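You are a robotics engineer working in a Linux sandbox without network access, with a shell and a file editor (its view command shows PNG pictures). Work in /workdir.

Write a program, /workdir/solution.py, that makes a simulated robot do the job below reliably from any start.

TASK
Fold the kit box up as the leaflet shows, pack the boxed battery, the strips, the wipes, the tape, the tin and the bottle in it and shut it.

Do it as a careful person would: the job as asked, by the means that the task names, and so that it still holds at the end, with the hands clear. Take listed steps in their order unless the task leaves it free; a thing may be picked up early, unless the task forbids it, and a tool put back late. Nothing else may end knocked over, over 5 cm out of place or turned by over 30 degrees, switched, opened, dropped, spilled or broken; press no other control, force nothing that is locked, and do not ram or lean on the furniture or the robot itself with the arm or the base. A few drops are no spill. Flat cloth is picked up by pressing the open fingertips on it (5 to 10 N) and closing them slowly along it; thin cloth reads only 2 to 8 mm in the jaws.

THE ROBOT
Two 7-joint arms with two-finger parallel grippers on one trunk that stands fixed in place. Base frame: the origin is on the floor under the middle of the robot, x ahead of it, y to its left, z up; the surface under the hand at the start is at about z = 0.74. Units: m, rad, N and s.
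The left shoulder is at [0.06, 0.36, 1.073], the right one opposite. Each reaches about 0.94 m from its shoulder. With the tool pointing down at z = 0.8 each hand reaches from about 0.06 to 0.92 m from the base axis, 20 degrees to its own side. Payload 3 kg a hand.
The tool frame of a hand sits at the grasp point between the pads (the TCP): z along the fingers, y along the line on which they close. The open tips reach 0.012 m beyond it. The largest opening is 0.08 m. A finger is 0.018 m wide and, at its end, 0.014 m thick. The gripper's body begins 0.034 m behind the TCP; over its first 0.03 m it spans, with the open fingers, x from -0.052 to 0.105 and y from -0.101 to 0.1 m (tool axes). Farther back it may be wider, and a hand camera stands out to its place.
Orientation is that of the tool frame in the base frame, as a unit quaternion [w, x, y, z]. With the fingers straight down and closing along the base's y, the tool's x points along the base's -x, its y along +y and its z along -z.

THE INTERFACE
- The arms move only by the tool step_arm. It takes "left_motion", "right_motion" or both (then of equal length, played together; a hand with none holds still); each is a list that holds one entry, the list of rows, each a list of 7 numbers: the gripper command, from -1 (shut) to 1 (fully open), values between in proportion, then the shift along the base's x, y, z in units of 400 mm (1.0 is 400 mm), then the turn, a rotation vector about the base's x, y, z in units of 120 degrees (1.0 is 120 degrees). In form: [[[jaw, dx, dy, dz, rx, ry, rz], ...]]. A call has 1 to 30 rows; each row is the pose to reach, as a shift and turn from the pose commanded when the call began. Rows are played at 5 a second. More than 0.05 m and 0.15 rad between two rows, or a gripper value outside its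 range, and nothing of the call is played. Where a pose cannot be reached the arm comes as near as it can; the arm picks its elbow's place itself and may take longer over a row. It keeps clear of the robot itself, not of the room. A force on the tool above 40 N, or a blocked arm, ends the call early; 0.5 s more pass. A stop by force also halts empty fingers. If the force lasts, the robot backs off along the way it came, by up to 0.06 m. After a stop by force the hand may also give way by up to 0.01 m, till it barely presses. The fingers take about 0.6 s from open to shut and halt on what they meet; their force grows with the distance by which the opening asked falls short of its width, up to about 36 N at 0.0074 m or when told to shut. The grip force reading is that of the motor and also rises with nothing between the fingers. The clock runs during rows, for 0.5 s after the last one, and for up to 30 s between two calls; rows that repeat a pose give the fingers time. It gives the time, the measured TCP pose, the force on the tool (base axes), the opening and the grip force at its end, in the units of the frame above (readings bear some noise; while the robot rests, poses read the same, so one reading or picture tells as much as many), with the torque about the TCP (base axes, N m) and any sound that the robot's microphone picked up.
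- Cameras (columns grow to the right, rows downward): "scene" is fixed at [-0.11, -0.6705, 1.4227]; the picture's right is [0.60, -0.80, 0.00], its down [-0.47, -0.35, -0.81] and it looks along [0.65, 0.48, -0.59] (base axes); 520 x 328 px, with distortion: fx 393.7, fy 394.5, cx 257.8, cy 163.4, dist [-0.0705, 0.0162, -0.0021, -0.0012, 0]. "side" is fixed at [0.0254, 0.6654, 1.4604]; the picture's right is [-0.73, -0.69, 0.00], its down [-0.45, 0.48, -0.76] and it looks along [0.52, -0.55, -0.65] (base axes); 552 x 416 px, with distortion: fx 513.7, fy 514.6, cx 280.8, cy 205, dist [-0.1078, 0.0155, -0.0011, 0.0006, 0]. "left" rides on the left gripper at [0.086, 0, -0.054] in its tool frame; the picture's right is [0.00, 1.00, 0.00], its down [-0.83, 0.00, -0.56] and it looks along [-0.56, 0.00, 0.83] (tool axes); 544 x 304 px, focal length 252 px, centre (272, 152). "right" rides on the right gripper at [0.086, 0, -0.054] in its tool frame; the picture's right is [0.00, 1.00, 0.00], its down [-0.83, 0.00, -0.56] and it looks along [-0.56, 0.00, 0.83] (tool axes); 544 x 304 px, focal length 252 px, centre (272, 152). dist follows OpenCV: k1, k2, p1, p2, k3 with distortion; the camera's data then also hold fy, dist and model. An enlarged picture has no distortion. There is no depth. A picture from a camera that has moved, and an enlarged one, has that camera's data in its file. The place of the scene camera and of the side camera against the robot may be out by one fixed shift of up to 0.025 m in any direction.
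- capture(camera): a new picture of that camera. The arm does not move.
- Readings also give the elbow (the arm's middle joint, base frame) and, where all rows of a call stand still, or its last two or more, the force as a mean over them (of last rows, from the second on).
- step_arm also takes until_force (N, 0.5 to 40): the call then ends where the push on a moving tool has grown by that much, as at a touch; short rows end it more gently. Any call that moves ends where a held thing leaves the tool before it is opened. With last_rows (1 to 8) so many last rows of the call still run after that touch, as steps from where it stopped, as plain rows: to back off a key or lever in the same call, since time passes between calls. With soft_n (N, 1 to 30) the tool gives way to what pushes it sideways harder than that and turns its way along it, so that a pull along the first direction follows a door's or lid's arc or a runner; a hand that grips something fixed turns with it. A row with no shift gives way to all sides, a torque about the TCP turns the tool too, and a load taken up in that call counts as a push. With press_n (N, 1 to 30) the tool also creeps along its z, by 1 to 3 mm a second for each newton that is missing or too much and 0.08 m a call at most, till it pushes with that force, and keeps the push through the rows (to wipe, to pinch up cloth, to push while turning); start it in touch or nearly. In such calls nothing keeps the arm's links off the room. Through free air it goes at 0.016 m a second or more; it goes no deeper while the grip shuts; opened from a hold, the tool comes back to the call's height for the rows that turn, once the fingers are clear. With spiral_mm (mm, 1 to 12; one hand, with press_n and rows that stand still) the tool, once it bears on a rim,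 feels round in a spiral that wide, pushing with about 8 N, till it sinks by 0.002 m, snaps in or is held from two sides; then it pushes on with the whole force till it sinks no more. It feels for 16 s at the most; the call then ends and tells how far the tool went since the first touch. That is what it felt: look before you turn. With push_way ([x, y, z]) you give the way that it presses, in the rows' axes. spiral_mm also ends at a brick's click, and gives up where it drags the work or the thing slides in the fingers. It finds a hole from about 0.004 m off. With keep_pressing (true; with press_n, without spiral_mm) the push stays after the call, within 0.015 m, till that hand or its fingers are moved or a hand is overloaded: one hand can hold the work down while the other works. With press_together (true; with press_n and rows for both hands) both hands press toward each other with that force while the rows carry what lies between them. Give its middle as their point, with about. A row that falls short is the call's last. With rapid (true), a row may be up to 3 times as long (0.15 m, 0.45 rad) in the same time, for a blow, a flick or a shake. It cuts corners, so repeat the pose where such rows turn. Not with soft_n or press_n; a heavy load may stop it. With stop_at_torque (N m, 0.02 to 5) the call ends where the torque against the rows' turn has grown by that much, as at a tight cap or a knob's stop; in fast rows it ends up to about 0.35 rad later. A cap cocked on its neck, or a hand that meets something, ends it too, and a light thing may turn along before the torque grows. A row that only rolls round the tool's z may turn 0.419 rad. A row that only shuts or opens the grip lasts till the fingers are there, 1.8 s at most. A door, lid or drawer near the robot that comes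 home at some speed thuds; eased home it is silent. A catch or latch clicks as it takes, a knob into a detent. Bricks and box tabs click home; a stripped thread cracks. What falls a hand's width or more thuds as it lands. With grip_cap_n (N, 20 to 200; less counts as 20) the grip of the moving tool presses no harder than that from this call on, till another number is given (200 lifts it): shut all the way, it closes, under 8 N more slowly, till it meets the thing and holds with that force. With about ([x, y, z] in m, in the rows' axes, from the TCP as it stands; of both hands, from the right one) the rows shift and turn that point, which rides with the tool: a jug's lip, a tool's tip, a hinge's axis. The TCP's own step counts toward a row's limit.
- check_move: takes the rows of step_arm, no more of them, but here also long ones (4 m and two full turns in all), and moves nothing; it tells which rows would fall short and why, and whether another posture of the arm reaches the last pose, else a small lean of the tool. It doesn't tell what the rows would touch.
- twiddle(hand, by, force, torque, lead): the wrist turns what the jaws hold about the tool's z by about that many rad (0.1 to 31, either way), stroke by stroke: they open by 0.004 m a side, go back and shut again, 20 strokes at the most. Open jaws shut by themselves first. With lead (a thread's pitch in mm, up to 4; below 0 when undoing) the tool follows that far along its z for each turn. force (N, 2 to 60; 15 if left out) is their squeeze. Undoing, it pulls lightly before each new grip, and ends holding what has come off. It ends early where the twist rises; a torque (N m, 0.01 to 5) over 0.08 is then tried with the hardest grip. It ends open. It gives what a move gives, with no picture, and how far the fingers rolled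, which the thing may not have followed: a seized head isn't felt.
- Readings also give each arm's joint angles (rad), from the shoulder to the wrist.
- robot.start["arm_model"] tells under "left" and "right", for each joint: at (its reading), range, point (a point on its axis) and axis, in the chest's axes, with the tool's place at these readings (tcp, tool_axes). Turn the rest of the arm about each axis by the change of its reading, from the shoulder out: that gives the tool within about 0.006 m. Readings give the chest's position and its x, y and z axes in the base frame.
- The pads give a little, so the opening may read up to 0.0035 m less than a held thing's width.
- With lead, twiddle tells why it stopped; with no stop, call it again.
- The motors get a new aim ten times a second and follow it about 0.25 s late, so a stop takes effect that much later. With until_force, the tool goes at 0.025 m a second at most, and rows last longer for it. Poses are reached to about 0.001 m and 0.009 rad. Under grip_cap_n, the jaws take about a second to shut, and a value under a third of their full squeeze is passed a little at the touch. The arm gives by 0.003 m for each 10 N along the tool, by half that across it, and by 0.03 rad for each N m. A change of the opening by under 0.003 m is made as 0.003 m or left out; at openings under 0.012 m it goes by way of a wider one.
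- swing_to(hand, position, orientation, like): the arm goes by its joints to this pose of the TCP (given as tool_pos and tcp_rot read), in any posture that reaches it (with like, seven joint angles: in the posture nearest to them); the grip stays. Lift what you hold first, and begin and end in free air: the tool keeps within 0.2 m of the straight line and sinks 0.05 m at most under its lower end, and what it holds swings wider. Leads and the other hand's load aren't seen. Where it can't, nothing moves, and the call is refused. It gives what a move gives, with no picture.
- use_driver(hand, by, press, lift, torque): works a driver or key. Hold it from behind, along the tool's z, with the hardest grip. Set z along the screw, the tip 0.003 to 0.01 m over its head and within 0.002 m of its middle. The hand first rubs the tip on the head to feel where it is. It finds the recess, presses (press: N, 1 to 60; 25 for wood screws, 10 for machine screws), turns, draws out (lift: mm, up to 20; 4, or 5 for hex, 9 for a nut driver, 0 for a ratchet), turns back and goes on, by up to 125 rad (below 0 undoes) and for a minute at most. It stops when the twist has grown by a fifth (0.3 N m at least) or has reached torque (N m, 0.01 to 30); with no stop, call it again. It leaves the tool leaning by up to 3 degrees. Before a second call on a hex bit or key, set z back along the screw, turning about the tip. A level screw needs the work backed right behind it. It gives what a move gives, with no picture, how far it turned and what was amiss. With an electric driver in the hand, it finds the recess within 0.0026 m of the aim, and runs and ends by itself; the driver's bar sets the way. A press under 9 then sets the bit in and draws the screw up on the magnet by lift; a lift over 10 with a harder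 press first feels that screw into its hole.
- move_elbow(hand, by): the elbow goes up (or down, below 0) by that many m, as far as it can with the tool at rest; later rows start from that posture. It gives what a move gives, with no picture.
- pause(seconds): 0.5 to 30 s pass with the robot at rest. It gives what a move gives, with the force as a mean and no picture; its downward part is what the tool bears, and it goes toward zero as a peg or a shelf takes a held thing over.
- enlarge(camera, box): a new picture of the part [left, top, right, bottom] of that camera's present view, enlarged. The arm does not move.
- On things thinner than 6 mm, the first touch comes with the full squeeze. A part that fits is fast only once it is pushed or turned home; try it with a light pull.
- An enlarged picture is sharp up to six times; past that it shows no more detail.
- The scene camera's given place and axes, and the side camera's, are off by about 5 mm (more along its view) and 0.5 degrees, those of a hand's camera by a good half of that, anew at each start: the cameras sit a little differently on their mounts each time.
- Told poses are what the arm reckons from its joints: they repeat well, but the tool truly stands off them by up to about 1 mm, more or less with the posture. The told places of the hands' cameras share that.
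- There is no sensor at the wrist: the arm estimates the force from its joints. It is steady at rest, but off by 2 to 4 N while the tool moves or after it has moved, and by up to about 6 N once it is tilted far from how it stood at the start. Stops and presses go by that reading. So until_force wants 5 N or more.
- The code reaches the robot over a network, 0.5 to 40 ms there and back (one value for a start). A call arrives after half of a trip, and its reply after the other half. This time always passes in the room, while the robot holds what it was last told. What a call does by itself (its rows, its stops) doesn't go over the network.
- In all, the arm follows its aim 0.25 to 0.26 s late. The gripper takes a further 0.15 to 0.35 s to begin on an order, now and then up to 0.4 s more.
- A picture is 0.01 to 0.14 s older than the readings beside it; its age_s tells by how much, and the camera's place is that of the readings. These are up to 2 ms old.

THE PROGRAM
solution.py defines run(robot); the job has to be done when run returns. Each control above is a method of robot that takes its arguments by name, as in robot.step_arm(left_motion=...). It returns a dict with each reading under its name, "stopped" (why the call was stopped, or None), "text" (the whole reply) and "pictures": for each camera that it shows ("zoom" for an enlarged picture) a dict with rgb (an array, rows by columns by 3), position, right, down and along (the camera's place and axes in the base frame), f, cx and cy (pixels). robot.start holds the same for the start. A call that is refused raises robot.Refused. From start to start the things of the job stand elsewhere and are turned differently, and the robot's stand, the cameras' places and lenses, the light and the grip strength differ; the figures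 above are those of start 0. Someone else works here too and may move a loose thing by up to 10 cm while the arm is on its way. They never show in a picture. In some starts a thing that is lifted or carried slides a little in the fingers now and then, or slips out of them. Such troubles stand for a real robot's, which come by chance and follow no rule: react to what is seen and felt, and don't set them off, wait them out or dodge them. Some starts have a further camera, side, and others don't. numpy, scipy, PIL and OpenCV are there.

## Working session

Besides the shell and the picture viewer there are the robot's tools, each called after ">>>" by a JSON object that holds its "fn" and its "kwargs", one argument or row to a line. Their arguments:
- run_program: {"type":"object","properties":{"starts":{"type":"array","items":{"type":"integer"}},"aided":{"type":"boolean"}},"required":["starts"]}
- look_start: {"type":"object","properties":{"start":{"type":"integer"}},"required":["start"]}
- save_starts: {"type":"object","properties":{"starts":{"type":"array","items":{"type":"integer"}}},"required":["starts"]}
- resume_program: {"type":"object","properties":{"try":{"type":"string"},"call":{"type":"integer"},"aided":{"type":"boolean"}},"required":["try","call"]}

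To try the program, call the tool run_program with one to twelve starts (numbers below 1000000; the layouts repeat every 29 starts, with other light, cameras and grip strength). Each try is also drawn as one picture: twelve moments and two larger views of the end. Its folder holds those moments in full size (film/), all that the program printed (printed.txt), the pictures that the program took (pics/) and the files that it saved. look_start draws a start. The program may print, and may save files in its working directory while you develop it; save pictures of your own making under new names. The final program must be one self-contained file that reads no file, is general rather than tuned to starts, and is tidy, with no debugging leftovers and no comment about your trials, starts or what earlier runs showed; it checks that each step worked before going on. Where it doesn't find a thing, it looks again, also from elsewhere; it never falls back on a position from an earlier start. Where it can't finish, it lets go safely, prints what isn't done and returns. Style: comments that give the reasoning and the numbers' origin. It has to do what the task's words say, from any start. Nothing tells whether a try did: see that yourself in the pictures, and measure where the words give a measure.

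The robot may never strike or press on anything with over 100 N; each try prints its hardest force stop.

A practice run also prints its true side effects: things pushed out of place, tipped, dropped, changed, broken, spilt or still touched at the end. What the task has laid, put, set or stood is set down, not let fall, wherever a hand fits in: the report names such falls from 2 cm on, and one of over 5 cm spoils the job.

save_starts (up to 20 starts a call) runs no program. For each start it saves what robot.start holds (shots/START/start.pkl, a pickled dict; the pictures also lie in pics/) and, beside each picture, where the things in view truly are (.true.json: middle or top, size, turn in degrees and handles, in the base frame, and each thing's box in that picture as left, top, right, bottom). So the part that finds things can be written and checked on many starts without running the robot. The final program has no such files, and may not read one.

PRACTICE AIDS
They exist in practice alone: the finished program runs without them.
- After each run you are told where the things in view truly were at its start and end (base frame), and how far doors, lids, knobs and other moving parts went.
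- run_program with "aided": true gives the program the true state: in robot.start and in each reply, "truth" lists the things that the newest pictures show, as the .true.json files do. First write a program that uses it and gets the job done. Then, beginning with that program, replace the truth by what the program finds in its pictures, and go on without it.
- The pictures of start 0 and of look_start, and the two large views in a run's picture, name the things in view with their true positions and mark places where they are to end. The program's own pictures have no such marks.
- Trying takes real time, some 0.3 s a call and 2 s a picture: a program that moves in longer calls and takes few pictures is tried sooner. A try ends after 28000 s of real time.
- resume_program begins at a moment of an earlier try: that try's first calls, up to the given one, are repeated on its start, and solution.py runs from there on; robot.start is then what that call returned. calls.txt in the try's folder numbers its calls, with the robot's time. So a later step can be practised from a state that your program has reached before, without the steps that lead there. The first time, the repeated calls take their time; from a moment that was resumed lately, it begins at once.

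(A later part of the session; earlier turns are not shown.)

```bash
cd /workdir && ls && ls dev && wc -l dev/*.py
```

```text
dev
pics
runs
shots
solution.py
start0
tmp
allmock.sh
chunks.py
cm.py
core.py
core_v1.py
data.py
dbg.py
j1.py
job.py
job_v1.py
job_v2a.py
l.sh
last.sh
layouts.py
lg.sh
lib0.py
mk.sh
mock.py
mont.py
ortho.py
overview.py
packopt.py
packopt2.py
piv.py
plan.py
t1.py
t2.py
t3.py
t4.py
t5.py
t6.py
t7.py
t8.py
t9.py
things.py
vision.py
x.py
x1.py
x2.py
x3.py
x4.py
x5.py
x6.py
x7.py
xc.py
xc2.py
    35 dev/chunks.py
    12 dev/cm.py
   245 dev/core.py
   160 dev/core_v1.py
    17 dev/data.py
   108 dev/dbg.py
     9 dev/j1.py
   845 dev/job.py
   304 dev/job_v1.py
   804 dev/job_v2a.py
    17 dev/layouts.py
    53 dev/lib0.py
    55 dev/mock.py
    13 dev/mont.py
    23 dev/ortho.py
    11 dev/overview.py
    49 dev/packopt.py
    49 dev/packopt2.py
    14 dev/piv.py
   121 dev/plan.py
    41 dev/t1.py
    10 dev/t2.py
    15 dev/t3.py
    32 dev/t4.py
    12 dev/t5.py
    13 dev/t6.py
    15 dev/t7.py
    25 dev/t8.py
    28 dev/t9.py
   159 dev/things.py
   235 dev/vision.py
     3 dev/x.py
    17 dev/x1.py
    24 dev/x2.py
    14 dev/x3.py
    21 dev/x4.py
    30 dev/x5.py
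    15 dev/x6.py
    12 dev/x7.py
    15 dev/xc.py
    24 dev/xc2.py
  3704 total
```

```bash
cd /workdir && cat dev/core.py
```

```text
import collections
import contextlib
import itertools
import re

import cv2
import numpy as np
from scipy.spatial.transform import Rotation

DEG = np.pi / 180
UP = np.array([0.0, 0.0, 1.0])
TIP = np.array([0.0, 0.0, 12.0])
WRIST = 207.0
TABLE = 740.0
CARD = 3.0
HANDS = ('left', 'right')
SHOULDERS = {'left': np.array([60.0, 360.0]), 'right': np.array([60.0, -360.0])}


class Upset(Exception):
    """Something is not as expected: the hands let go, look again and repeat the step."""


# ---------------------------------------------------------------- geometry

def sin(a):
    return np.sin(a * DEG)


def cos(a):
    return np.cos(a * DEG)


def wrap(a, period=360):
    return (a + period / 2) % period - period / 2


def heading(a):
    return np.array([cos(a), sin(a), 0.0])


def bearing(way):
    return np.arctan2(way[1], way[0]) / DEG


def turn(axis, degrees):
    return cv2.Rodrigues(np.array(axis, float) * degrees * DEG)[0]


def attitude(camera, lean=0.0, toward=0.0):
    """Fingers down, the camera side facing `camera`; the hand's top then leans `toward` (headings, degrees)."""
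    x = heading(camera)
    return turn(heading(toward + 90), lean) @ np.column_stack([x, np.cross(-UP, x), -UP])


def block(xs, ys, zs):
    return np.array(list(itertools.product(xs, ys, zs)), float)


class Frame:
    """The box's own axes: u toward the robot, v toward the lid, w up from the table."""

    def __init__(self, x, y, yaw, mirror=False):
        self.origin, self.yaw, self.mirror = np.array([x, y, TABLE]), yaw, mirror
        self.axes = turn(UP, yaw) @ np.diag([-1.0 if mirror else 1.0, 1, 1])
        self.flip = np.diag([1, -1.0 if mirror else 1.0, 1])

    def point(self, p):
        return self.origin + np.array(p, float) @ self.axes.T

    def local(self, p):
        return (np.array(p, float) - self.origin) @ self.axes

    def way(self, d):
        return [float(a) for a in self.axes @ np.array(d, float)]

    def pose(self, p, R, part=TIP):
        """The TCP pose that puts the tool's point `part` at p."""
        return self.point(np.array(p, float) - R @ np.array(part, float)), self.axes @ R @ self.flip

    def unpose(self, pose, part=TIP):
        R = self.axes.T @ pose[1] @ self.flip
        return self.local(pose[0]) + R @ np.array(part, float), R


# ---------------------------------------------------------------- the hands

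def hand_blocks(opening):
    """The hand as blocks (x range, y range, lowest z) in tool axes: fingers, their roots, body, plug box, camera, wrist."""
    gap = opening / 2
    fingers = [(-9, 9, *sorted((s * gap, s * (gap + thick))), z) for s in (1, -1) for thick, z in ((14, 12), (27, -14))]
    return np.array(fingers + [(-31, 31, -101, 101, -34), (-54, -30, -16, 16, -47), (30, 105, -16, 16, -50), (-55, 55, -55, 55, -115)])


def hand_corners(p, R):
    """Points on the lower edges of the hand whose fingertips are at p."""
    corners = [block((x0, x1), np.linspace(y0, y1, 2 + int((y1 - y0) / 60)), (z,)) for x0, x1, y0, y1, z in hand_blocks(0)]
    return (np.vstack(corners) - TIP) @ R.T + p


def gap_to(points, pose, blocks):
    """How far the points stay from the blocks, which go on upward because the hand comes from above."""
    q = ((points - pose[0]) @ pose[1])[:, None]
    x0, x1, y0, y1, z = blocks.T
    return np.maximum.reduce([x0 - q[..., 0], q[..., 0] - x1, y0 - q[..., 1], q[..., 1] - y1, q[..., 2] - z]).min(initial=500)


def tool_pose(reading, hand):
    w, x, y, z = reading[hand + '_tcp_rot']
    return np.array(reading[hand + '_tool_pos']) * 1000, Rotation.from_quat([x, y, z, w]).as_matrix()


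def wrist_roll(hand, pose):
    """The last joint's angle for this pose, counted from the middle of its range, which goes 164 degrees either way."""
    return wrap(bearing(pose[1][:, 0]) - bearing(pose[0][:2] - SHOULDERS[hand]) - (135 if hand == 'left' else 225))


def stretch(hand, pose):
    """How far the wrist is from the shoulder's axis, and how near it may come before the elbow is folded right up."""
    wrist = pose[0] - WRIST * pose[1][:, 2]
    # Folded up, the arm keeps joint 6 200 mm from the shoulder, and the hand's axis lies 88 mm beyond that joint.
    return np.linalg.norm(wrist[:2] - SHOULDERS[hand]), 88 + np.sqrt(max(204 ** 2 - (wrist[2] - 1073) ** 2, 135 ** 2))


def eased(hand, p, R):
    """The pose, leaning away from the shoulder about the fingertips if it is too near for the arm."""
    reach, least = stretch(hand, (p, R))
    lean = turn(heading(bearing(p[:2] - SHOULDERS[hand]) + 90), np.clip(least - reach, 0, 110) / (WRIST + TIP[2]) / DEG)
    return p + R @ TIP - lean @ R @ TIP, lean @ R


def robot_parts(reading):
    """Convex bodies around the fingers, hands and wrists, to be left out of the pictures."""
    parts = []
    for hand in HANDS:
        (p, R), gap = tool_pose(reading, hand), reading[hand + '_opening'] * 500
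        own = [np.vstack([block((-9, 9), (s * gap, s * (gap + 14)), (low,)), block((-9, 9), (s * gap, s * (gap + thick)), (high,))])
               for s in (1, -1) for low, high, thick in ((12, -9, 14), (-6, -36, 27))]
        own += [block((-54, 31), (-102, 102), (-36, -115)), block((-50, 50), (-50, 50), (-115, -260))]
        parts += [corners @ R.T + p for corners in own]
    return parts


class Arms:
    """Plays poses (base frame; position, rotation and perhaps an opening) and keeps track of what was commanded."""

    def __init__(self, robot):
        self.robot, self.last = robot, robot.start
        self.aim = {hand: self.pose(hand) for hand in HANDS}
        self.jaw = {hand: self.opening(hand) for hand in HANDS}
        self.unsure, self.clicks = set(), 0

    def pose(self, hand):
        return tool_pose(self.last, hand)

    def opening(self, hand):
        return self.last[hand + '_opening'] * 1000

    def force(self, hand):
        return np.array(self.last[hand + '_wrist_force'], float)

    def route(self, hand, poses, opening=None, step=40.0, twist=8.0):
        """Rows through the poses, at most `step` mm and `twist` degrees apart."""
        (p0, R0), rows, jaw = self.aim[hand], [], self.jaw[hand] if opening is None else opening
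        for p, R, *more in poses:
            jaw = more[0] if more else jaw
            # A roll may have to go the long way round, to stay within the last joint's range.
            roll = wrap(bearing(R[:, 0]) - bearing(R0[:, 0]))
            if abs(roll) > 30:
                roll += 360 * round((wrist_roll(hand, (p, R)) - wrist_roll(hand, (p0, R0)) - roll) / 360)
            tilt = Rotation.from_matrix(turn(UP, -roll) @ R @ R0.T).as_rotvec() / DEG
            n = int(max(1, np.ceil(np.linalg.norm(p - p0) / step), np.ceil(np.hypot(roll, np.linalg.norm(tilt)) / twist)))
            for n in (n, 2 * n, 4 * n):
                way = [eased(hand, p0 + (p - p0) * k, turn(UP, roll * k) @ turn(tilt, k) @ R0) for k in np.arange(n + 1) / n]
                if all(np.trace(a[1].T @ b[1]) > 1 + 2 * cos(8.4) for a, b in zip(way, way[1:])):
                    break
            rows += [(*pose, jaw) for pose in way[1:]]
            p0, R0 = p, R
        return rows

    def play(self, routes, may_stop=False, carrying=False, **options):
        """Plays each hand's rows. A stop is an upset, unless it may stop: then the answer tells whether it got through."""
        n, done, slips = max(map(len, routes.values())), 0, 0
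        routes = {hand: rows + rows[-1:] * (n - len(rows)) for hand, rows in routes.items()}
        while done < n:
            end, motions = min(n, done + 30), {}
            for hand, rows in routes.items():
                p0, R0 = self.aim[hand]
                motions[hand] = np.array([[np.clip(jaw / 40 - 1, -1, 1), *(p - p0) / 400,
                                           *Rotation.from_matrix(R @ R0.T).as_rotvec() / (120 * DEG)] for p, R, jaw in rows[done:end]])
                end = min([end, *done + np.flatnonzero(abs(motions[hand][:, 1:]).max(1) > 0.99)])
            self.last = self.robot.step_arm(**{hand + '_motion': [rows[:end - done].tolist()] for hand, rows in motions.items()}, **options)
            self.clicks += sum(line.count('click') for line in self.last['text'].splitlines() if line.startswith('heard'))
            why = self.last['stopped'] or ('out of reach' if 'out of reach' in self.last['text'] else None)
            for hand, rows in routes.items():
                p, R, self.jaw[hand] = rows[end - 1]
                if 'press_n' in options:
                    # The press has crept along its way; the aim lies 1 mm beyond the tool for each 4 N.
                    way = np.array(options['push_way'])
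                    p = p + way * (way @ (self.pose(hand)[0] - p) - 0.25 * way @ self.force(hand))
                self.aim[hand] = self.pose(hand) if why else (p, R)
                if why or 'press_n' in options:
                    self.unsure.add(hand)
            if why and 'left the tool' in why and not carrying and slips < 6:
                # A finger that slides off a panel it pushes reads like a lost load: go on from that row.
                row = re.search(r'row (\d+)', why)
                end, slips = done + (int(row.group(1)) - 1 if row else 0), slips + 1
            elif why and (why == 'out of reach' or not may_stop):
                raise Upset(why)
            elif why:
                return False
            done = end
        return True

    def move(self, hand, *poses, opening=None, step=40.0, twist=8.0, free=False, **options):
        through = self.play({hand: self.route(hand, poses or [self.aim[hand]], opening, step, twist)}, **options)
        if free and through:
            self.resync(hand)
        return through

    def press(self, hand, poses, force, way, **options):
        return self.move(hand, *poses, press_n=force, push_way=way, **options)

    def go(self, poses, **options):
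        """Moves through free air with one hand or both, and stands still long enough for a sharp picture."""
        self.play({hand: self.route(hand, way + way[-1:] * 2) for hand, way in poses.items()}, **options)
        for hand in poses:
            self.resync(hand)

    def resync(self, hand):
        """In free air the tool stands where it is commanded, which a press or a stop has left unknown."""
        if hand in self.unsure or np.linalg.norm(self.pose(hand)[0] - self.aim[hand][0]) > 1.5:
            self.aim[hand] = self.pose(hand)
            self.unsure.discard(hand)

    def unwind(self, hand):
        """Near the trunk the shoulder's first and third joints wind up against each other, which costs reach later."""
        joints = self.last[hand + '_joint angles']
        if abs(joints[2]) > 1.3:
            self.last = self.robot.swing_to(hand=hand, position=self.last[hand + '_tool_pos'], orientation=self.last[hand + '_tcp_rot'],
                                            like=[0.6, -0.3, 0, joints[3], 0, 1.0, 0.6])
            self.aim[hand] = self.pose(hand)

    def pause(self, seconds):
        self.last = self.robot.pause(seconds=seconds)
```

```bash
cd /workdir && cat dev/job.py
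```

```text
# ---------------------------------------------------------------- the job

# Fingertips, attitude and opening of each hand for the first looks. The cameras face three ways, which shows their
# errors on the mounts, and the fingers hide other parts of the table when open than when shut.
SURVEY = (((380, 260, 1140), (180, 12, 0), (380, -300, 1140), (180, 12, 0), 80),
          ((380, 260, 1140), (180, 12, 0), (380, -300, 1140), (180, 12, 0), 0),
          ((520, 170, 1080), (90, 0, 0), (520, -230, 1080), (270, 0, 0), 0),
          ((720, 300, 1090), (20, 15, 200), (720, -350, 1090), (340, 15, 160), 80))
SECOND_LOOK = (((620, 380, 1090), (180, 10, 0), (620, -430, 1090), (180, 10, 0), 80),
               ((480, 420, 1060), (90, 20, 270), (480, -480, 1060), (270, 20, 90), 80),
               ((780, 330, 1090), (90, 10, 270), (780, -380, 1090), (270, 10, 90), 80))
# Where each item goes (u, v, heading of its length): one layer, with 6 mm around it and the fingers as it is set
# down in this order, and clear of where the wings and the flap come in.
SLOTS = {'battery': (-40, -26, 0), 'strips': (-5, 40, 90), 'wipes': (50, 5, 0),
         'tape': (53, -47, 90), 'tin': (54, 54, 90), 'bottle': (-60, 40, 90)}
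# The fingertips take an item 7 mm above its foot, which puts the pads on the middle of its sides.
GRIP_HEIGHT = 7.0
Grasp = collections.namedtuple('Grasp', 'cost hand R width opening plain')


def on_chain(front, top, inner, r):
    """The point on the inner wall's outside that lies r from its crease, with the three creases at these angles."""
    def along(a):
        return np.array([0, -cos(a), sin(a)])
    slope = front + top + inner
    return [0, -89, 1.5] + 50 * along(front) + 7 * along(front + top) + r * along(slope) + 1.5 * along(slope - 90)


class Job:
    """F is the hand at the box's front wall, B the one at its lid. Places are in the box's axes unless said otherwise."""

    def __init__(self, robot):
        self.robot, self.arms = robot, Arms(robot)
        self.mounts = {hand: np.zeros(6) for hand in HANDS}
        self.folds, self.items, self.held, self.done = {}, {}, {}, []
        self.misses = 0

    # ------------------------------------------------------------ looking

    def view(self, hand):
        picture = self.robot.capture(camera=hand)['pictures'][hand]
        keep(self, picture, hand)  # DEV
        return View(picture, hand, self.mounts[hand], robot_parts(self.arms.last))

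    def look_round(self, stations):
        views = []
        for left, left_attitude, right, right_attitude, opening in stations:
            ways = {}
            for hand, p, angles in (('left', left, left_attitude), ('right', right, right_attitude)):
                q, Q = self.arms.aim[hand]
                ways[hand] = [(np.r_[q[:2], max(q[2], 1060)], Q), (np.array(p, float), attitude(*angles), opening)]
            self.arms.go(ways)
            views += [self.view(hand) for hand in HANDS]
        return views

    def survey(self):
        """Finds the blank, and by its known outline the cameras' errors; then the table's edge, the leaflet and the items."""
        views = self.look_round(SURVEY)
        fit = fit_box(views[:4], search_box(views[:4], Frame(500, 0, 0), {}, range(0, 360, 6)), {}, {})
        mounts = {hand: np.zeros(6) for hand in HANDS}
        fit = fit_box(views, fit.place, {}, {}, mounts, (8, 4, 3, 3))
        log('survey', fit.share, mounts)  # DEV
        if fit.share < 0.85:
            raise Upset('the blank is not seen at one place in all the pictures')
        mirror = abs(wrap(fit.place.yaw)) < 90
        self.mounts, self.box = mounts, Frame(*fit.place.origin[:2], fit.place.yaw, mirror)
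        self.F, self.B = HANDS[::-1] if mirror else HANDS
        self.edge, self.leaflet = find_table_edge(views, self.box), find_leaflet(views, self.box)
        if self.leaflet is None:
            raise Upset('the leaflet is not seen')
        self.find_items(views, ITEMS)
        if len(self.items) < len(ITEMS):
            views += self.look_round(SECOND_LOOK)
            self.find_items(views, ITEMS)
        self.clutter = find_clutter(views, self.box, self.leaflet, self.edge, self.items)
        # Between the outermost things that lie on it, there is surely table.
        ys = [spot.middle[1] for spot in self.items.values()] + list(self.box.point([(0, -190, 0), (0, 300, 0)])[:, 1])
        self.span = min(ys) - 10, max(ys) + 10
        log('edge', np.round(self.edge, 2), 'leaflet', self.leaflet.middle.round(), 'clutter', len(self.clutter) // 3, {n: s.middle[:2].round().tolist() for n, s in self.items.items()})  # DEV
        # A close look tells a camera's shift on its mount from its turn.
        self.arms.go({hand: [(np.array([480.0, y, 1060]), attitude(180))] for hand, y in zip(HANDS, (250, -250))})
        self.hover({self.F: ((40, -110), attitude(0), 0), self.B: ((40, 230), attitude(0), 0)})
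        views, mounts = views[:8] + [self.view(hand) for hand in HANDS], dict(mounts)
        fit = fit_box(views, self.box, {}, {}, mounts, (6, 4, 3))
        log('survey', fit.share, mounts)  # DEV
        if fit.share > 0.93:
            self.mounts, self.box = mounts, fit.place

    def find_items(self, views, names, radius=np.inf):
        """Notes where the pictures show these items on the table; answers with those that they don't show."""
        missing = []
        for name in names:
            def possible(p):
                near = name not in self.items or np.linalg.norm(p - self.items[name].middle) < radius
                return near and p[0] > self.edge[0] + self.edge[1] * p[1] - 10 and self.leaflet.gap(p) > 10
            spot = agree(views, name, TABLE, possible)
            if spot:
                self.items[name] = spot
            else:
                missing.append(name)
        return missing

    def loose(self):
        return {name: spot for name, spot in self.items.items() if name not in self.done}

    def stand_back(self, apart=0):
        """Both hands go up to where their cameras, between them, see all of the box."""
        ways = {}
        for hand, v in ((self.F, -110 - apart), (self.B, 230 + apart)):
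            p, R = self.tip(hand)
            ways[hand] = [self.box.pose([p[0], p[1], max(p[2], self.top() + 40)], R), self.box.pose([100, v, 260], attitude(0, 12, 180)) + (0,)]
        self.arms.go(ways)
        for hand in HANDS:
            self.arms.unwind(hand)

    def inspect(self, *guesses):
        """Measures the box's place and folds. Each guess names folds that may have changed, and what they may be now."""
        self.stand_back()
        views, unsure = [self.view(hand) for hand in HANDS], {name for guess in guesses for name in guess}
        slack = {name: 30 if name in unsure else 2 for name in {*unsure, *self.folds} if name not in ('top', 'inner') or name in unsure}
        for far in (False, True):
            fits, place = [], self.box
            for guess in guesses or ({},):
                folds = {**self.folds, **guess}
                for span in (40, 10) if far else ():
                    place = search_box(views, place, folds, place.yaw + np.linspace(-span, span, 17))
                fits.append(fit_box(views, place, folds, slack))
            fit = max(fits, key=lambda f: f.share)
            seen(self, 'inspect', fit, views)  # DEV
            if fit.share > 0.8 and fit.unsure < 1.5:
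                self.box, self.folds = fit.place, fit.folds
                self.find_items(views, self.loose(), 130)
                return
        raise Upset('the box is not seen as it should be')

    def check(self, *hands):
        """A look from where the hands are now, to be sure that the box still lies there, and to the millimetre."""
        views = [self.view(hand) for hand in hands or HANDS]
        fit = fit_box(views, self.box, self.folds, {name: 1 for name in self.folds}, reaches=(12, 6, 4, 3), off=3)
        seen(self, 'check', fit, views)  # DEV
        if fit.share < 0.55:
            raise Upset('the box has moved')
        self.box = fit.place
        return views

    # ------------------------------------------------------------ simple moves

    def tip(self, hand, part=TIP):
        return self.box.unpose(self.arms.aim[hand], part)

    def top(self):
        """The height of the box's highest point, with the walls' 53 mm as the least."""
        return max(53, box_points(self.box, self.folds)[:, 2].max() - TABLE)

    def lift(self, hand, height=90):
        p, R = self.tip(hand)
        self.arms.move(hand, self.box.pose([p[0], p[1], max(p[2], height)], R), free=True)

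    def hover(self, goals, height=None):
        """Brings each hand over its goal (place, attitude, opening), by way of a height that clears the box."""
        ways, height = {}, height or self.top() + 37
        for hand, (p, R, opening) in goals.items():
            q, Q = self.tip(hand)
            ways[hand] = [self.box.pose([q[0], q[1], max(q[2], height)], Q), self.box.pose([p[0], p[1], height], R) + (opening,)]
        self.arms.go(ways)

    def descend(self, hand, p, R, part=TIP):
        """At 90 mm/s, so that meeting something unforeseen ends in a moderate force."""
        self.arms.move(hand, self.box.pose(p, R, part), step=18, free=True)

    def touch(self, hand, p, R, part=TIP, deeper=3.0):
        """Feels down for the card at p and answers with its height. The force reading may jump as a move begins."""
        for _ in range(3):
            through = self.arms.move(hand, self.box.pose(p - UP * deeper, R, part), step=1.5, until_force=7, may_stop=True)
            height = self.box.unpose(self.arms.pose(hand), part)[0][2]
            if through or height < p[2] + 1.5:
                break
        if abs(height - p[2]) > 3:
            raise Upset('the card is not felt where it should be')
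        self.arms.aim[hand] = self.box.pose([p[0], p[1], height], R, part)
        return height

    def bear(self, hand, force):
        self.arms.press(hand, [self.arms.aim[hand]] * 3, force, [0, 0, -1], keep_pressing=True, may_stop=True)
        self.hold_force = force

    def hold(self, hand, u, v, R, force=25):
        """Pins the card to the table with the shut fingers, and goes on pressing."""
        self.hover({hand: ((u, v), R, 0)})
        p = np.array([u, v, CARD + (block((-9, 9), (-13, 13), (0,)) @ R[2]).max()])
        self.descend(hand, p + UP * 5, R)
        self.touch(hand, p, R)
        self.bear(hand, force)

    def hold_for(self, holder, u, v, R, force, hand, p, Q, opening=0):
        """One hand pins the box while the other waits over its work at p; both look before and after."""
        self.hover({holder: ((u, v), R, 0), hand: (p, Q, opening)})
        self.check()
        self.hold(holder, u, v, R, force)
        self.check(hand)

    # ------------------------------------------------------------ folding

    def meet_edge(self, hand, holder, edge, out, R, part, push):
        """Sets the side of the shut fingers against a flat panel's edge, hard enough to lift it by friction."""
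        arms, at, o = self.arms, self.box.pose, heading(out)
        # The arm's height is unsure by 1 mm and the card is 3 mm thick, so its top is felt first, where table bears it.
        overhang = self.on_table(edge) < -15
        gauge = edge - o * (-12 if overhang else 9 + np.clip(4 - self.on_table(edge), 0, 20))
        # The hand goes across low down, where its wrist passes under the other arm.
        p, Q = self.tip(hand, part)
        arms.go({hand: [at([p[0], p[1], 30], Q, part), at(gauge + UP * 30, R, part)]})
        self.descend(hand, gauge + UP * 7, R, part)
        top = 0 if overhang else self.touch(hand, gauge + UP * CARD, R, part)
        arms.move(hand, at(gauge + UP * (top + 3), R, part), at(edge + o * 5 + UP * (top + 3), R, part), step=8)
        arms.move(hand, *[at(edge + o * 5 + UP * (top - d), R, part) for d in (0, 1, 1.6, 2.2)], may_stop=True)
        show(self, f'down {top:.1f}', hand)  # DEV
        if arms.force(holder)[2] < 0.5 * self.hold_force:
            self.bear(holder, self.hold_force)
        arms.move(hand, at(edge - o * 0.5 + UP * (top - 2.2), R, part), step=2, may_stop=True)
        # The press overshoots by a share of what is missing, so it is built up in steps.
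        for force in np.linspace(8, push, 2 + (push > 15)):
            arms.press(hand, [arms.aim[hand]] * 4, force, self.box.way(-o))
        show(self, 'preload', hand, holder)  # DEV
        return top - 2.2

    def on_table(self, p):
        x, y, _ = self.box.point(p)
        return x - self.edge[0] - self.edge[1] * y

    def fold_panel(self, name, hand, holder, crease, aside, length, camera, angle, lean=0):
        """Lifts a flat panel by its edge and pushes it over to `angle`; held there for 6 s, it stays at 0.6 of that.

        The hard pushes go through `crease`, in line with the holder, or they would spin the box. The last part is
        done `aside` from there, where the two hands can pass each other.
        """
        arms, at, out = self.arms, self.box.pose, PANELS[name][2]
        crease, o, R, way = np.r_[crease, 0.0], heading(out), attitude(camera), self.box.way(-heading(out))
        part, now = TIP + np.array([9, 13, 0]) * np.round(R.T @ -o), self.folds.get(name, 0)

        def rise(p, a, start):
            return at(p + UP * length * (sin(a) - sin(start)) - o * length * (cos(start) - cos(a)), R, part)

        if now < 9:
            # The crease takes up to 6.5 N at the edge, and friction gives half of the push. That carries the edge to
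            # 32 degrees, from where it springs back to 12 mm above the table: enough for the finger's side.
            push = 22 if name == 'flap' else 16 if name == 'near wing' else 20
            low = self.meet_edge(hand, holder, crease + o * length, out, R, part, push)
            p = self.tip(hand, part)[0]
            arms.press(hand, [rise(p, a, 0) for a in [*np.arange(1, 10, 1.25), *range(10, 33, 2)] + [32] * 6], push, way)
            show(self, 'lifted', hand)  # DEV
            q = self.box.unpose(arms.pose(hand), part)[0]
            give = (q - crease) @ o - np.sqrt(max(length ** 2 - (q[2] - low) ** 2, 0))
            if abs(give) > 14:
                raise Upset(f'the {name} did not come up')
            crease, now = crease + o * (give + 1), 12
            clear = crease + o * (length + 7) + UP * (q[2] + 8)
            arms.move(hand, at(q + o * 3 + UP * 8, R, part), at(clear, R, part), at(clear + aside, R, part), step=20, free=True)
        else:
            self.hover({hand: (crease + aside + o * (length * cos(min(now, 85)) + 22), R, 0)}, 60)
        crease = crease + aside
        p = crease + o * (length * cos(min(now, 85)) + 3.5) + UP * max(2.5, length * sin(now) - 12)
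        arms.move(hand, at(p + o * 3, R, part), at(p, R, part), step=15, may_stop=True)
        if now < 50:
            arms.press(hand, [rise(p, a, now) for a in [now] * 5 + [*np.arange(now + 2, 61, 3)]], 10, way)
< truncated lines 268-595 >
...= self.arms.route(hand, way, step=25, twist=12)[len(self.arms.route(hand, way[:1], step=25)):]
            if all(gap_to(points, row, blocks) > 6 and self.leaflet.gap(hand_corners(row[0] + row[1] @ TIP, row[1])).min() > 8 for row in rows[:-1]):
                break
        way[1] += (self.arms.jaw[hand] if opening is None else opening,)
        self.arms.go({hand: way + [(p - R @ TIP, R)]}, carrying=bool(name))

    def park(self, hand):
        """Out of the other hand's way, with the tray in view."""
        p, R = self.tip(hand)
        goal = np.array([max(380, self.box.origin[0] - 100), SHOULDERS[hand][1] + 40 * np.sign(SHOULDERS[hand][1]), TABLE + 290])
        if np.linalg.norm(self.arms.aim[hand][0] - goal) > 30:
            self.arms.go({hand: [self.box.pose([p[0], p[1], max(p[2], self.top() + 40)], R), (goal, attitude(180, 12, 0))]})

    def seek(self, name):
        """Looks for an item that isn't where it was: from above the box, then all over the table."""
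        for stations in (None, SURVEY[:2], SURVEY[2:] + SURVEY[:1], SECOND_LOOK + SURVEY[:1]):
            if stations is None:
                self.stand_back()
            views = self.look_round(stations) if stations else [self.view(hand) for hand in HANDS]
            if not self.find_items(views, [name], np.inf if stations else 200):
                return
        raise Upset(f'the {name} is not seen')

    def pick(self, name):
        """Looks at the item from just above it, takes it and answers with the grasp."""
        arms, height = self.arms, ITEMS[name][2]
        if name not in self.items:
            self.seek(name)
        for _ in range(5):
            spot = self.items[name]
            grasp = self.choose_grasp(name, spot)
            log('grasp', name, spot.middle.round(), round(spot.yaw), f'cost {grasp.cost:.1f}', grasp.hand, round(bearing(grasp.R[:, 0])), grasp.opening, grasp.plain)  # DEV
            if grasp.cost > 55:
                raise Upset(f'there is no room to take the {name}')
            hand, R = grasp.hand, grasp.R
            self.park(HANDS[hand == 'left'])
            self.travel(hand, np.r_[spot.middle[:2], TABLE + 70], R, grasp.opening)
            view = self.view(hand)
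            spots = [s for s in find_item(view, name, spot.middle[2] - height / 2, spot.middle, 130) if s.score > 0.62]
            item_seen(self, name, spots, view)  # DEV
            if not spots:
                self.seek(name)
                continue
            self.items[name] = seen_at = min(spots, key=lambda s: np.linalg.norm(s.middle - spot.middle))
            spin = wrap(seen_at.yaw - spot.yaw, 180)
            if np.linalg.norm(seen_at.middle - spot.middle) > 10 or abs(spin) > 10:
                continue
            R = turn(UP, spin) @ R
            tcp = seen_at.middle + UP * (GRIP_HEIGHT - height / 2 + 9 * abs(R[2, 0])) - R @ TIP
            arms.move(hand, (tcp + UP * 45, R), (tcp + UP * 22, R), step=15)
            if not self.lower(hand, tcp, R):
                raise Upset(f'a finger met something beside the {name}')
            arms.move(hand, opening=0, grip_cap_n=20)
            show(self, 'gripped', hand)  # DEV
            if not -6 < arms.opening(hand) - grasp.width < 3:
                raise Upset(f'the {name} is not between the fingers')
            self.held[hand] = name
            arms.move(hand, (tcp + UP * 20, R), step=10, carrying=True)
            return grasp._replace(R=R)
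        raise Upset(f'the {name} is not seen from close by')

    def lower(self, hand, tcp, R, slack=2.0):
        """Feels down to this pose; answers whether it came within `slack` of it before it met something."""
        for _ in range(3):
            before = self.arms.pose(hand)[0][2]
            if self.arms.move(hand, (tcp, R), step=5, until_force=8, may_stop=True, carrying=hand in self.held):
                return True
            if 'left the tool' in self.arms.last['stopped']:
                raise Upset('it slipped from the fingers')
            if before - self.arms.pose(hand)[0][2] < 1 and self.arms.force(hand)[2] > 8:
                break
        return self.arms.pose(hand)[0][2] - tcp[2] < slack

    def set_down(self, name, grasp, middle, R, spare):
        """Sets the held item down with its middle at this place, which its place in the fingers is allowed for."""
        arms, hand, height = self.arms, grasp.hand, ITEMS[name][2]
        below = UP * (height / 2 - GRIP_HEIGHT - 9 * abs(R[2, 0]))
        local = self.box.local(middle)
        self.travel(hand, np.r_[middle[:2], TABLE + 72], R)
        if not -6 < arms.opening(hand) - grasp.width < 3:
            raise Upset(f'the {name} slipped from the fingers')
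        views = self.check() if middle[2] - height / 2 > TABLE + 1 else [self.view(h) for h in HANDS]
        middle = self.box.point(local) if middle[2] - height / 2 > TABLE + 1 else middle
        held = arms.pose(hand)[0] + R @ TIP + below
        spots = [s for s in find_item(views[HANDS.index(hand)], name, held[2] - height / 2, held, 25) if s.score > 0.5]
        along = heading(bearing(R[:, 0]))
        off = along * np.clip((spots[0].middle - held) @ along, -20, 20) if spots else 0
        log('in hand', name, [(round(s.score, 2), ((s.middle - held) @ turn(UP, bearing(along))).round(1).tolist(), round(wrap(s.yaw - bearing(along), 180))) for s in spots])  # DEV
        tcp = middle - off - below - R @ TIP
        arms.move(hand, (np.r_[tcp[:2], arms.aim[hand][0][2]], R), carrying=True)
        if not self.lower(hand, tcp, R, 10):
            raise Upset(f'the {name} met something on its way down')
        show(self, 'set', hand)  # DEV
        arms.move(hand, opening=min(grasp.width + spare, 80))
        del self.held[hand]
        self.items[name] = Spot(middle, bearing(along) + 90 * (grasp.width != ITEMS[name][1]), 1)
        arms.move(hand, (tcp + UP * 25, R), step=8)
        arms.go({hand: [(tcp + UP * 75, R)]})

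    def put_aside(self, name, goal):
        """To the nearest free place where it is out of the box's way and easy to take again."""
        spot, (length, _, height, _) = self.items[name], ITEMS[name]
        places = block(np.arange(self.edge[0] + 60, 760, 15), np.arange(*self.span, 15), (TABLE + height / 2,))
        floor = Floor({**self.folds, 'back': 0, 'lid': 0}, [n for n in STEPS if n not in self.done])
        others = np.vstack([self.clutter, *[item_points(n, s) for n, s in self.items.items() if n != name]])
        now, then = np.r_[self.box.origin[:2], goal.yaw + wrap(self.box.yaw - goal.yaw)], np.r_[goal.origin[:2], goal.yaw]
        room = [floor.gap(Frame(*slide_way(now, then, k), goal.mirror).local(places)) - 15 for k in np.linspace(0, 1, 5)]
        room.append(np.linalg.norm(places[:, None, :2] - others[None, :, :2], axis=2).min(1) - 25)
        room = np.min(room, 0) - length / 2
        best = (np.inf,)
        for k in np.argsort(np.linalg.norm(places - spot.middle, axis=1) + 20 * np.maximum(-room, 0))[:40]:
            for yaw in (0,) if name in ROUND else (0, 90):
                cost = self.choose_grasp(name, Spot(places[k], yaw, 1), {**self.folds, 'back': max(33, self.folds.get('back', 0))}).cost
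                best = min(best, (cost + np.linalg.norm(places[k] - spot.middle) / 100 + max(-room[k], 0), k, yaw))
        _, k, yaw = best
        log('aside', name, places[k], yaw, best[0])  # DEV
        grasp = self.pick(name)
        camera = bearing(self.choose_grasp(name, Spot(places[k], yaw, 1)).R[:, 0])
        camera += (90 if camera % 360 < 180 else -90) * (grasp.width != ITEMS[name][1])
        self.set_down(name, grasp, places[k], turn(UP, camera - bearing(grasp.R[:, 0])) @ grasp.R, 14)

    def pack(self, name):
        if name in self.items and not self.choose_grasp(name, self.items[name]).plain:
            self.put_aside(name, self.box)
        grasp = self.pick(name)
        if not grasp.plain:
            raise Upset(f'the {name} has moved to an awkward place')
        u, v, along = SLOTS[name]
        middle = self.box.point([u, v, CARD + ITEMS[name][2] / 2])
        poses = [self.box.pose([u, v, 0], attitude(camera)) for camera in {along, -along}]
        self.set_down(name, grasp, middle, min(poses, key=lambda pose: abs(wrist_roll(grasp.hand, pose)))[1], 5)
        view = self.view(grasp.hand)
        spots = [s for s in find_item(view, name, TABLE + CARD, middle, 20) if s.score > 0.45]
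        item_seen(self, name, spots, view)  # DEV

    # ------------------------------------------------------------ shutting

    def shut(self):
        """B brings the lid over and holds it; F tucks the flap in behind the inner wall and presses the lid home."""
        arms, F, B = self.arms, self.F, self.B
        R, toe, heel, flap = attitude(-90, 45, -90), TIP - [9, 0, 0], TIP + [9, 0, 0], self.folds['flap']

        def pushing(back, lid, r, lean, opening):
            outer = back + lid < 90 or lean < 180 - back - lid
            return self.on_lid(back, lid, r, attitude(0, lean, 90), [0, opening / 2 + 13 * outer, 0]) + (opening,)

        def tucking(lid, flap, off=0):
            def along(a):
                return np.array([0, cos(a), sin(a)])
            p = [0, 89, 51.5] + 168 * along(90 + lid) + 26 * along(90 + lid + flap) + (1.5 + off) * along(lid + flap)
            return self.box.pose(p, attitude(-90, 25, -90), toe)

        way = [(slope - 6, 6, 0, min(35, 60 - slope * 0.6), 0) for slope in (25, 35, 45, 60, 75, 88)]
        way += [(89, lid, 152, 8, 0) for lid in (12, 25, 38, 50)]
        now = self.folds['back'] + self.folds['lid']
        way = [state for state in way if state[0] + state[1] > min(now - 15, 138)]
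        p, Q = self.box.unpose(pushing(*way[0]))
        self.hover({F: ((0, -110), R, 0), B: (p + [0, 30, 0], Q, 0)}, max(220, self.top() + 30))
        self.check()
        at = self.box.pose
        # F is a stop before the front wall, or B's push would slide the box.
        self.descend(F, [0, -100, 45], R, toe)
        arms.move(F, at([0, -91, 45], R, toe), step=3)
        self.descend(B, p + [0, 30, 0], Q)
        arms.move(B, *[pushing(*state) for state in way], step=11)
        show(self, 'over', B, F)  # DEV
        # B opens as it goes down the lid, till its rear finger stands behind the back wall as the stop for F's push.
        arms.move(B, *[pushing(90, *state) for state in ((52, 148, 10, 20), (54, 140, 12, 40), (56, 130, 14, 60), (60, 112, 17, 80),
                                                        (66, 88, 21, 80), (72, 62, 24, 80), (72, 74.5, 23.5, 80))], step=6, twist=3)
        show(self, 'straddle', B, F)  # DEV
        arms.move(F, at([0, -115, 48], R, toe), tucking(72, flap, 30), step=15)
        arms.move(F, tucking(72, flap, 5), step=8)
        arms.move(F, *[tucking(*state) for state in ((72, flap), (72, max(flap, 85)), (72, 95), (73, 106), (75, 106), (77.5, 104))], step=2)
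        show(self, 'tucked', F, B)  # DEV
        arms.move(B, pushing(90, 78, 75, 18, 80), step=3)
        show(self, 'follow', B, F)  # DEV
        p, Q = self.tip(F)
        arms.move(F, at(p + [0, -20, 4], Q), step=5)
        arms.move(F, at(p + [0, -20, 45], Q), at([0, -62, 98], Q, heel), step=15)
        show(self, 'off flap', F, B)  # DEV
        arms.move(F, *[at([0, -66, h], Q, heel) for h in (80, 53)], step=2.5)
        show(self, 'pressed', F, B)  # DEV
        arms.pause(5)
        self.lift(B, 150)
        arms.move(F, at([0, -66, 62], Q, heel), step=3)
        self.folds.update(back=88, lid=92, flap=88)
        self.stand_back()
        arms.pause(5)
        self.inspect(dict(back=88, lid=92, flap=88), dict(back=84, lid=80, flap=80), dict(back=75, lid=57, flap=70), dict(back=60, lid=45, flap=70))
        if self.folds['back'] + self.folds['lid'] < 177:
            raise Upset('the lid has not stayed shut')

    # ------------------------------------------------------------ the whole

    def let_go(self):
        """Sets down what a hand still holds and takes both hands clear."""
        arms = self.arms
        for hand in HANDS:
            arms.aim[hand] = arms.pose(hand)
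            name = self.held.get(hand)
            if name and arms.opening(hand) > 10:
                p, R = self.items[name].middle + UP * (GRIP_HEIGHT - ITEMS[name][2] / 2), arms.pose(hand)[1]
                self.travel(hand, np.r_[p[:2], TABLE + 72], R)
                self.lower(hand, p + UP * 9 * abs(R[2, 0]) - R @ TIP, R)
            if arms.jaw[hand] < arms.opening(hand) - 0.7:
                arms.move(hand, opening=min(arms.opening(hand) + (10 if name else 30), 80), may_stop=True)
            self.held.pop(hand, None)
        # The arm that reaches farther lies over the other one, so it rises first.
        for hand in sorted(HANDS, key=lambda h: -arms.pose(h)[0][0]):
            p, R = arms.pose(hand)
            with contextlib.suppress(Upset):
                arms.move(hand, (p + UP * 10, R), (p + UP * 30, R), step=8, free=True, may_stop=True)

    def step(self, name, fresh):
        if name == 'survey':
            return self.survey()
        if not fresh:
            self.inspect(*GUESSES.get(name, ({name: a} for a in (self.folds.get(name, 0), 45, 15, 0)) if name in PANELS else ()))
        if name not in ITEMS or name == 'battery' or not fresh:
            self.make_room()
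        if name in ITEMS:
            self.pack(name)
        elif name in ('front', 'flap', 'back', 'lid'):
            {'front': self.fold_front, 'flap': self.fold_flap, 'back': self.fold_back, 'lid': self.shut}[name]()
        else:
            {'side': self.fold_side, 'ear': self.fold_ear, 'wing': self.fold_wing}[name.split()[-1]](name)

    def work(self, steps=None):
        for name in steps or STEPS:
            self.misses = 0
            for attempt in range(4):
                try:
                    log(f'==== {name} #{self.robot.n} t={self.arms.last["clock"]:.0f}')  # DEV
                    if attempt:
                        self.let_go()
                    self.step(name, not attempt)
                    self.done.append(name)
                    break
                except (Upset, self.robot.Refused) as why:
                    log('!!!! UPSET', why, traceback.extract_tb(why.__traceback__)[1:][-4:] and [f.name for f in traceback.extract_tb(why.__traceback__)[1:]])  # DEV
                    self.misses += 'out of reach' in str(why)
            else:
                self.let_go()
                return


STEPS = ('survey', 'near side', 'far side', 'near front ear', 'far front ear', 'near back ear', 'far back ear', 'front', 'flap',
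         'near wing', 'far wing', 'back', *ITEMS, 'lid')
GUESSES = {'front': [dict(front=a, top=b, inner=c) for a, b, c in ((89, 88, 91), (52, 52, 45), (50, 25, 5), (30, 10, 3), (7, 6, 1))],
           'back': [dict(back=a, lid=b) for a, b in ((30, 3), (45, 3), (15, 0), (0, 0))],
           'lid': (dict(back=88, lid=92, flap=88), dict(back=75, lid=57, flap=70), dict(back=60, lid=30), dict(back=30, lid=3))}
```

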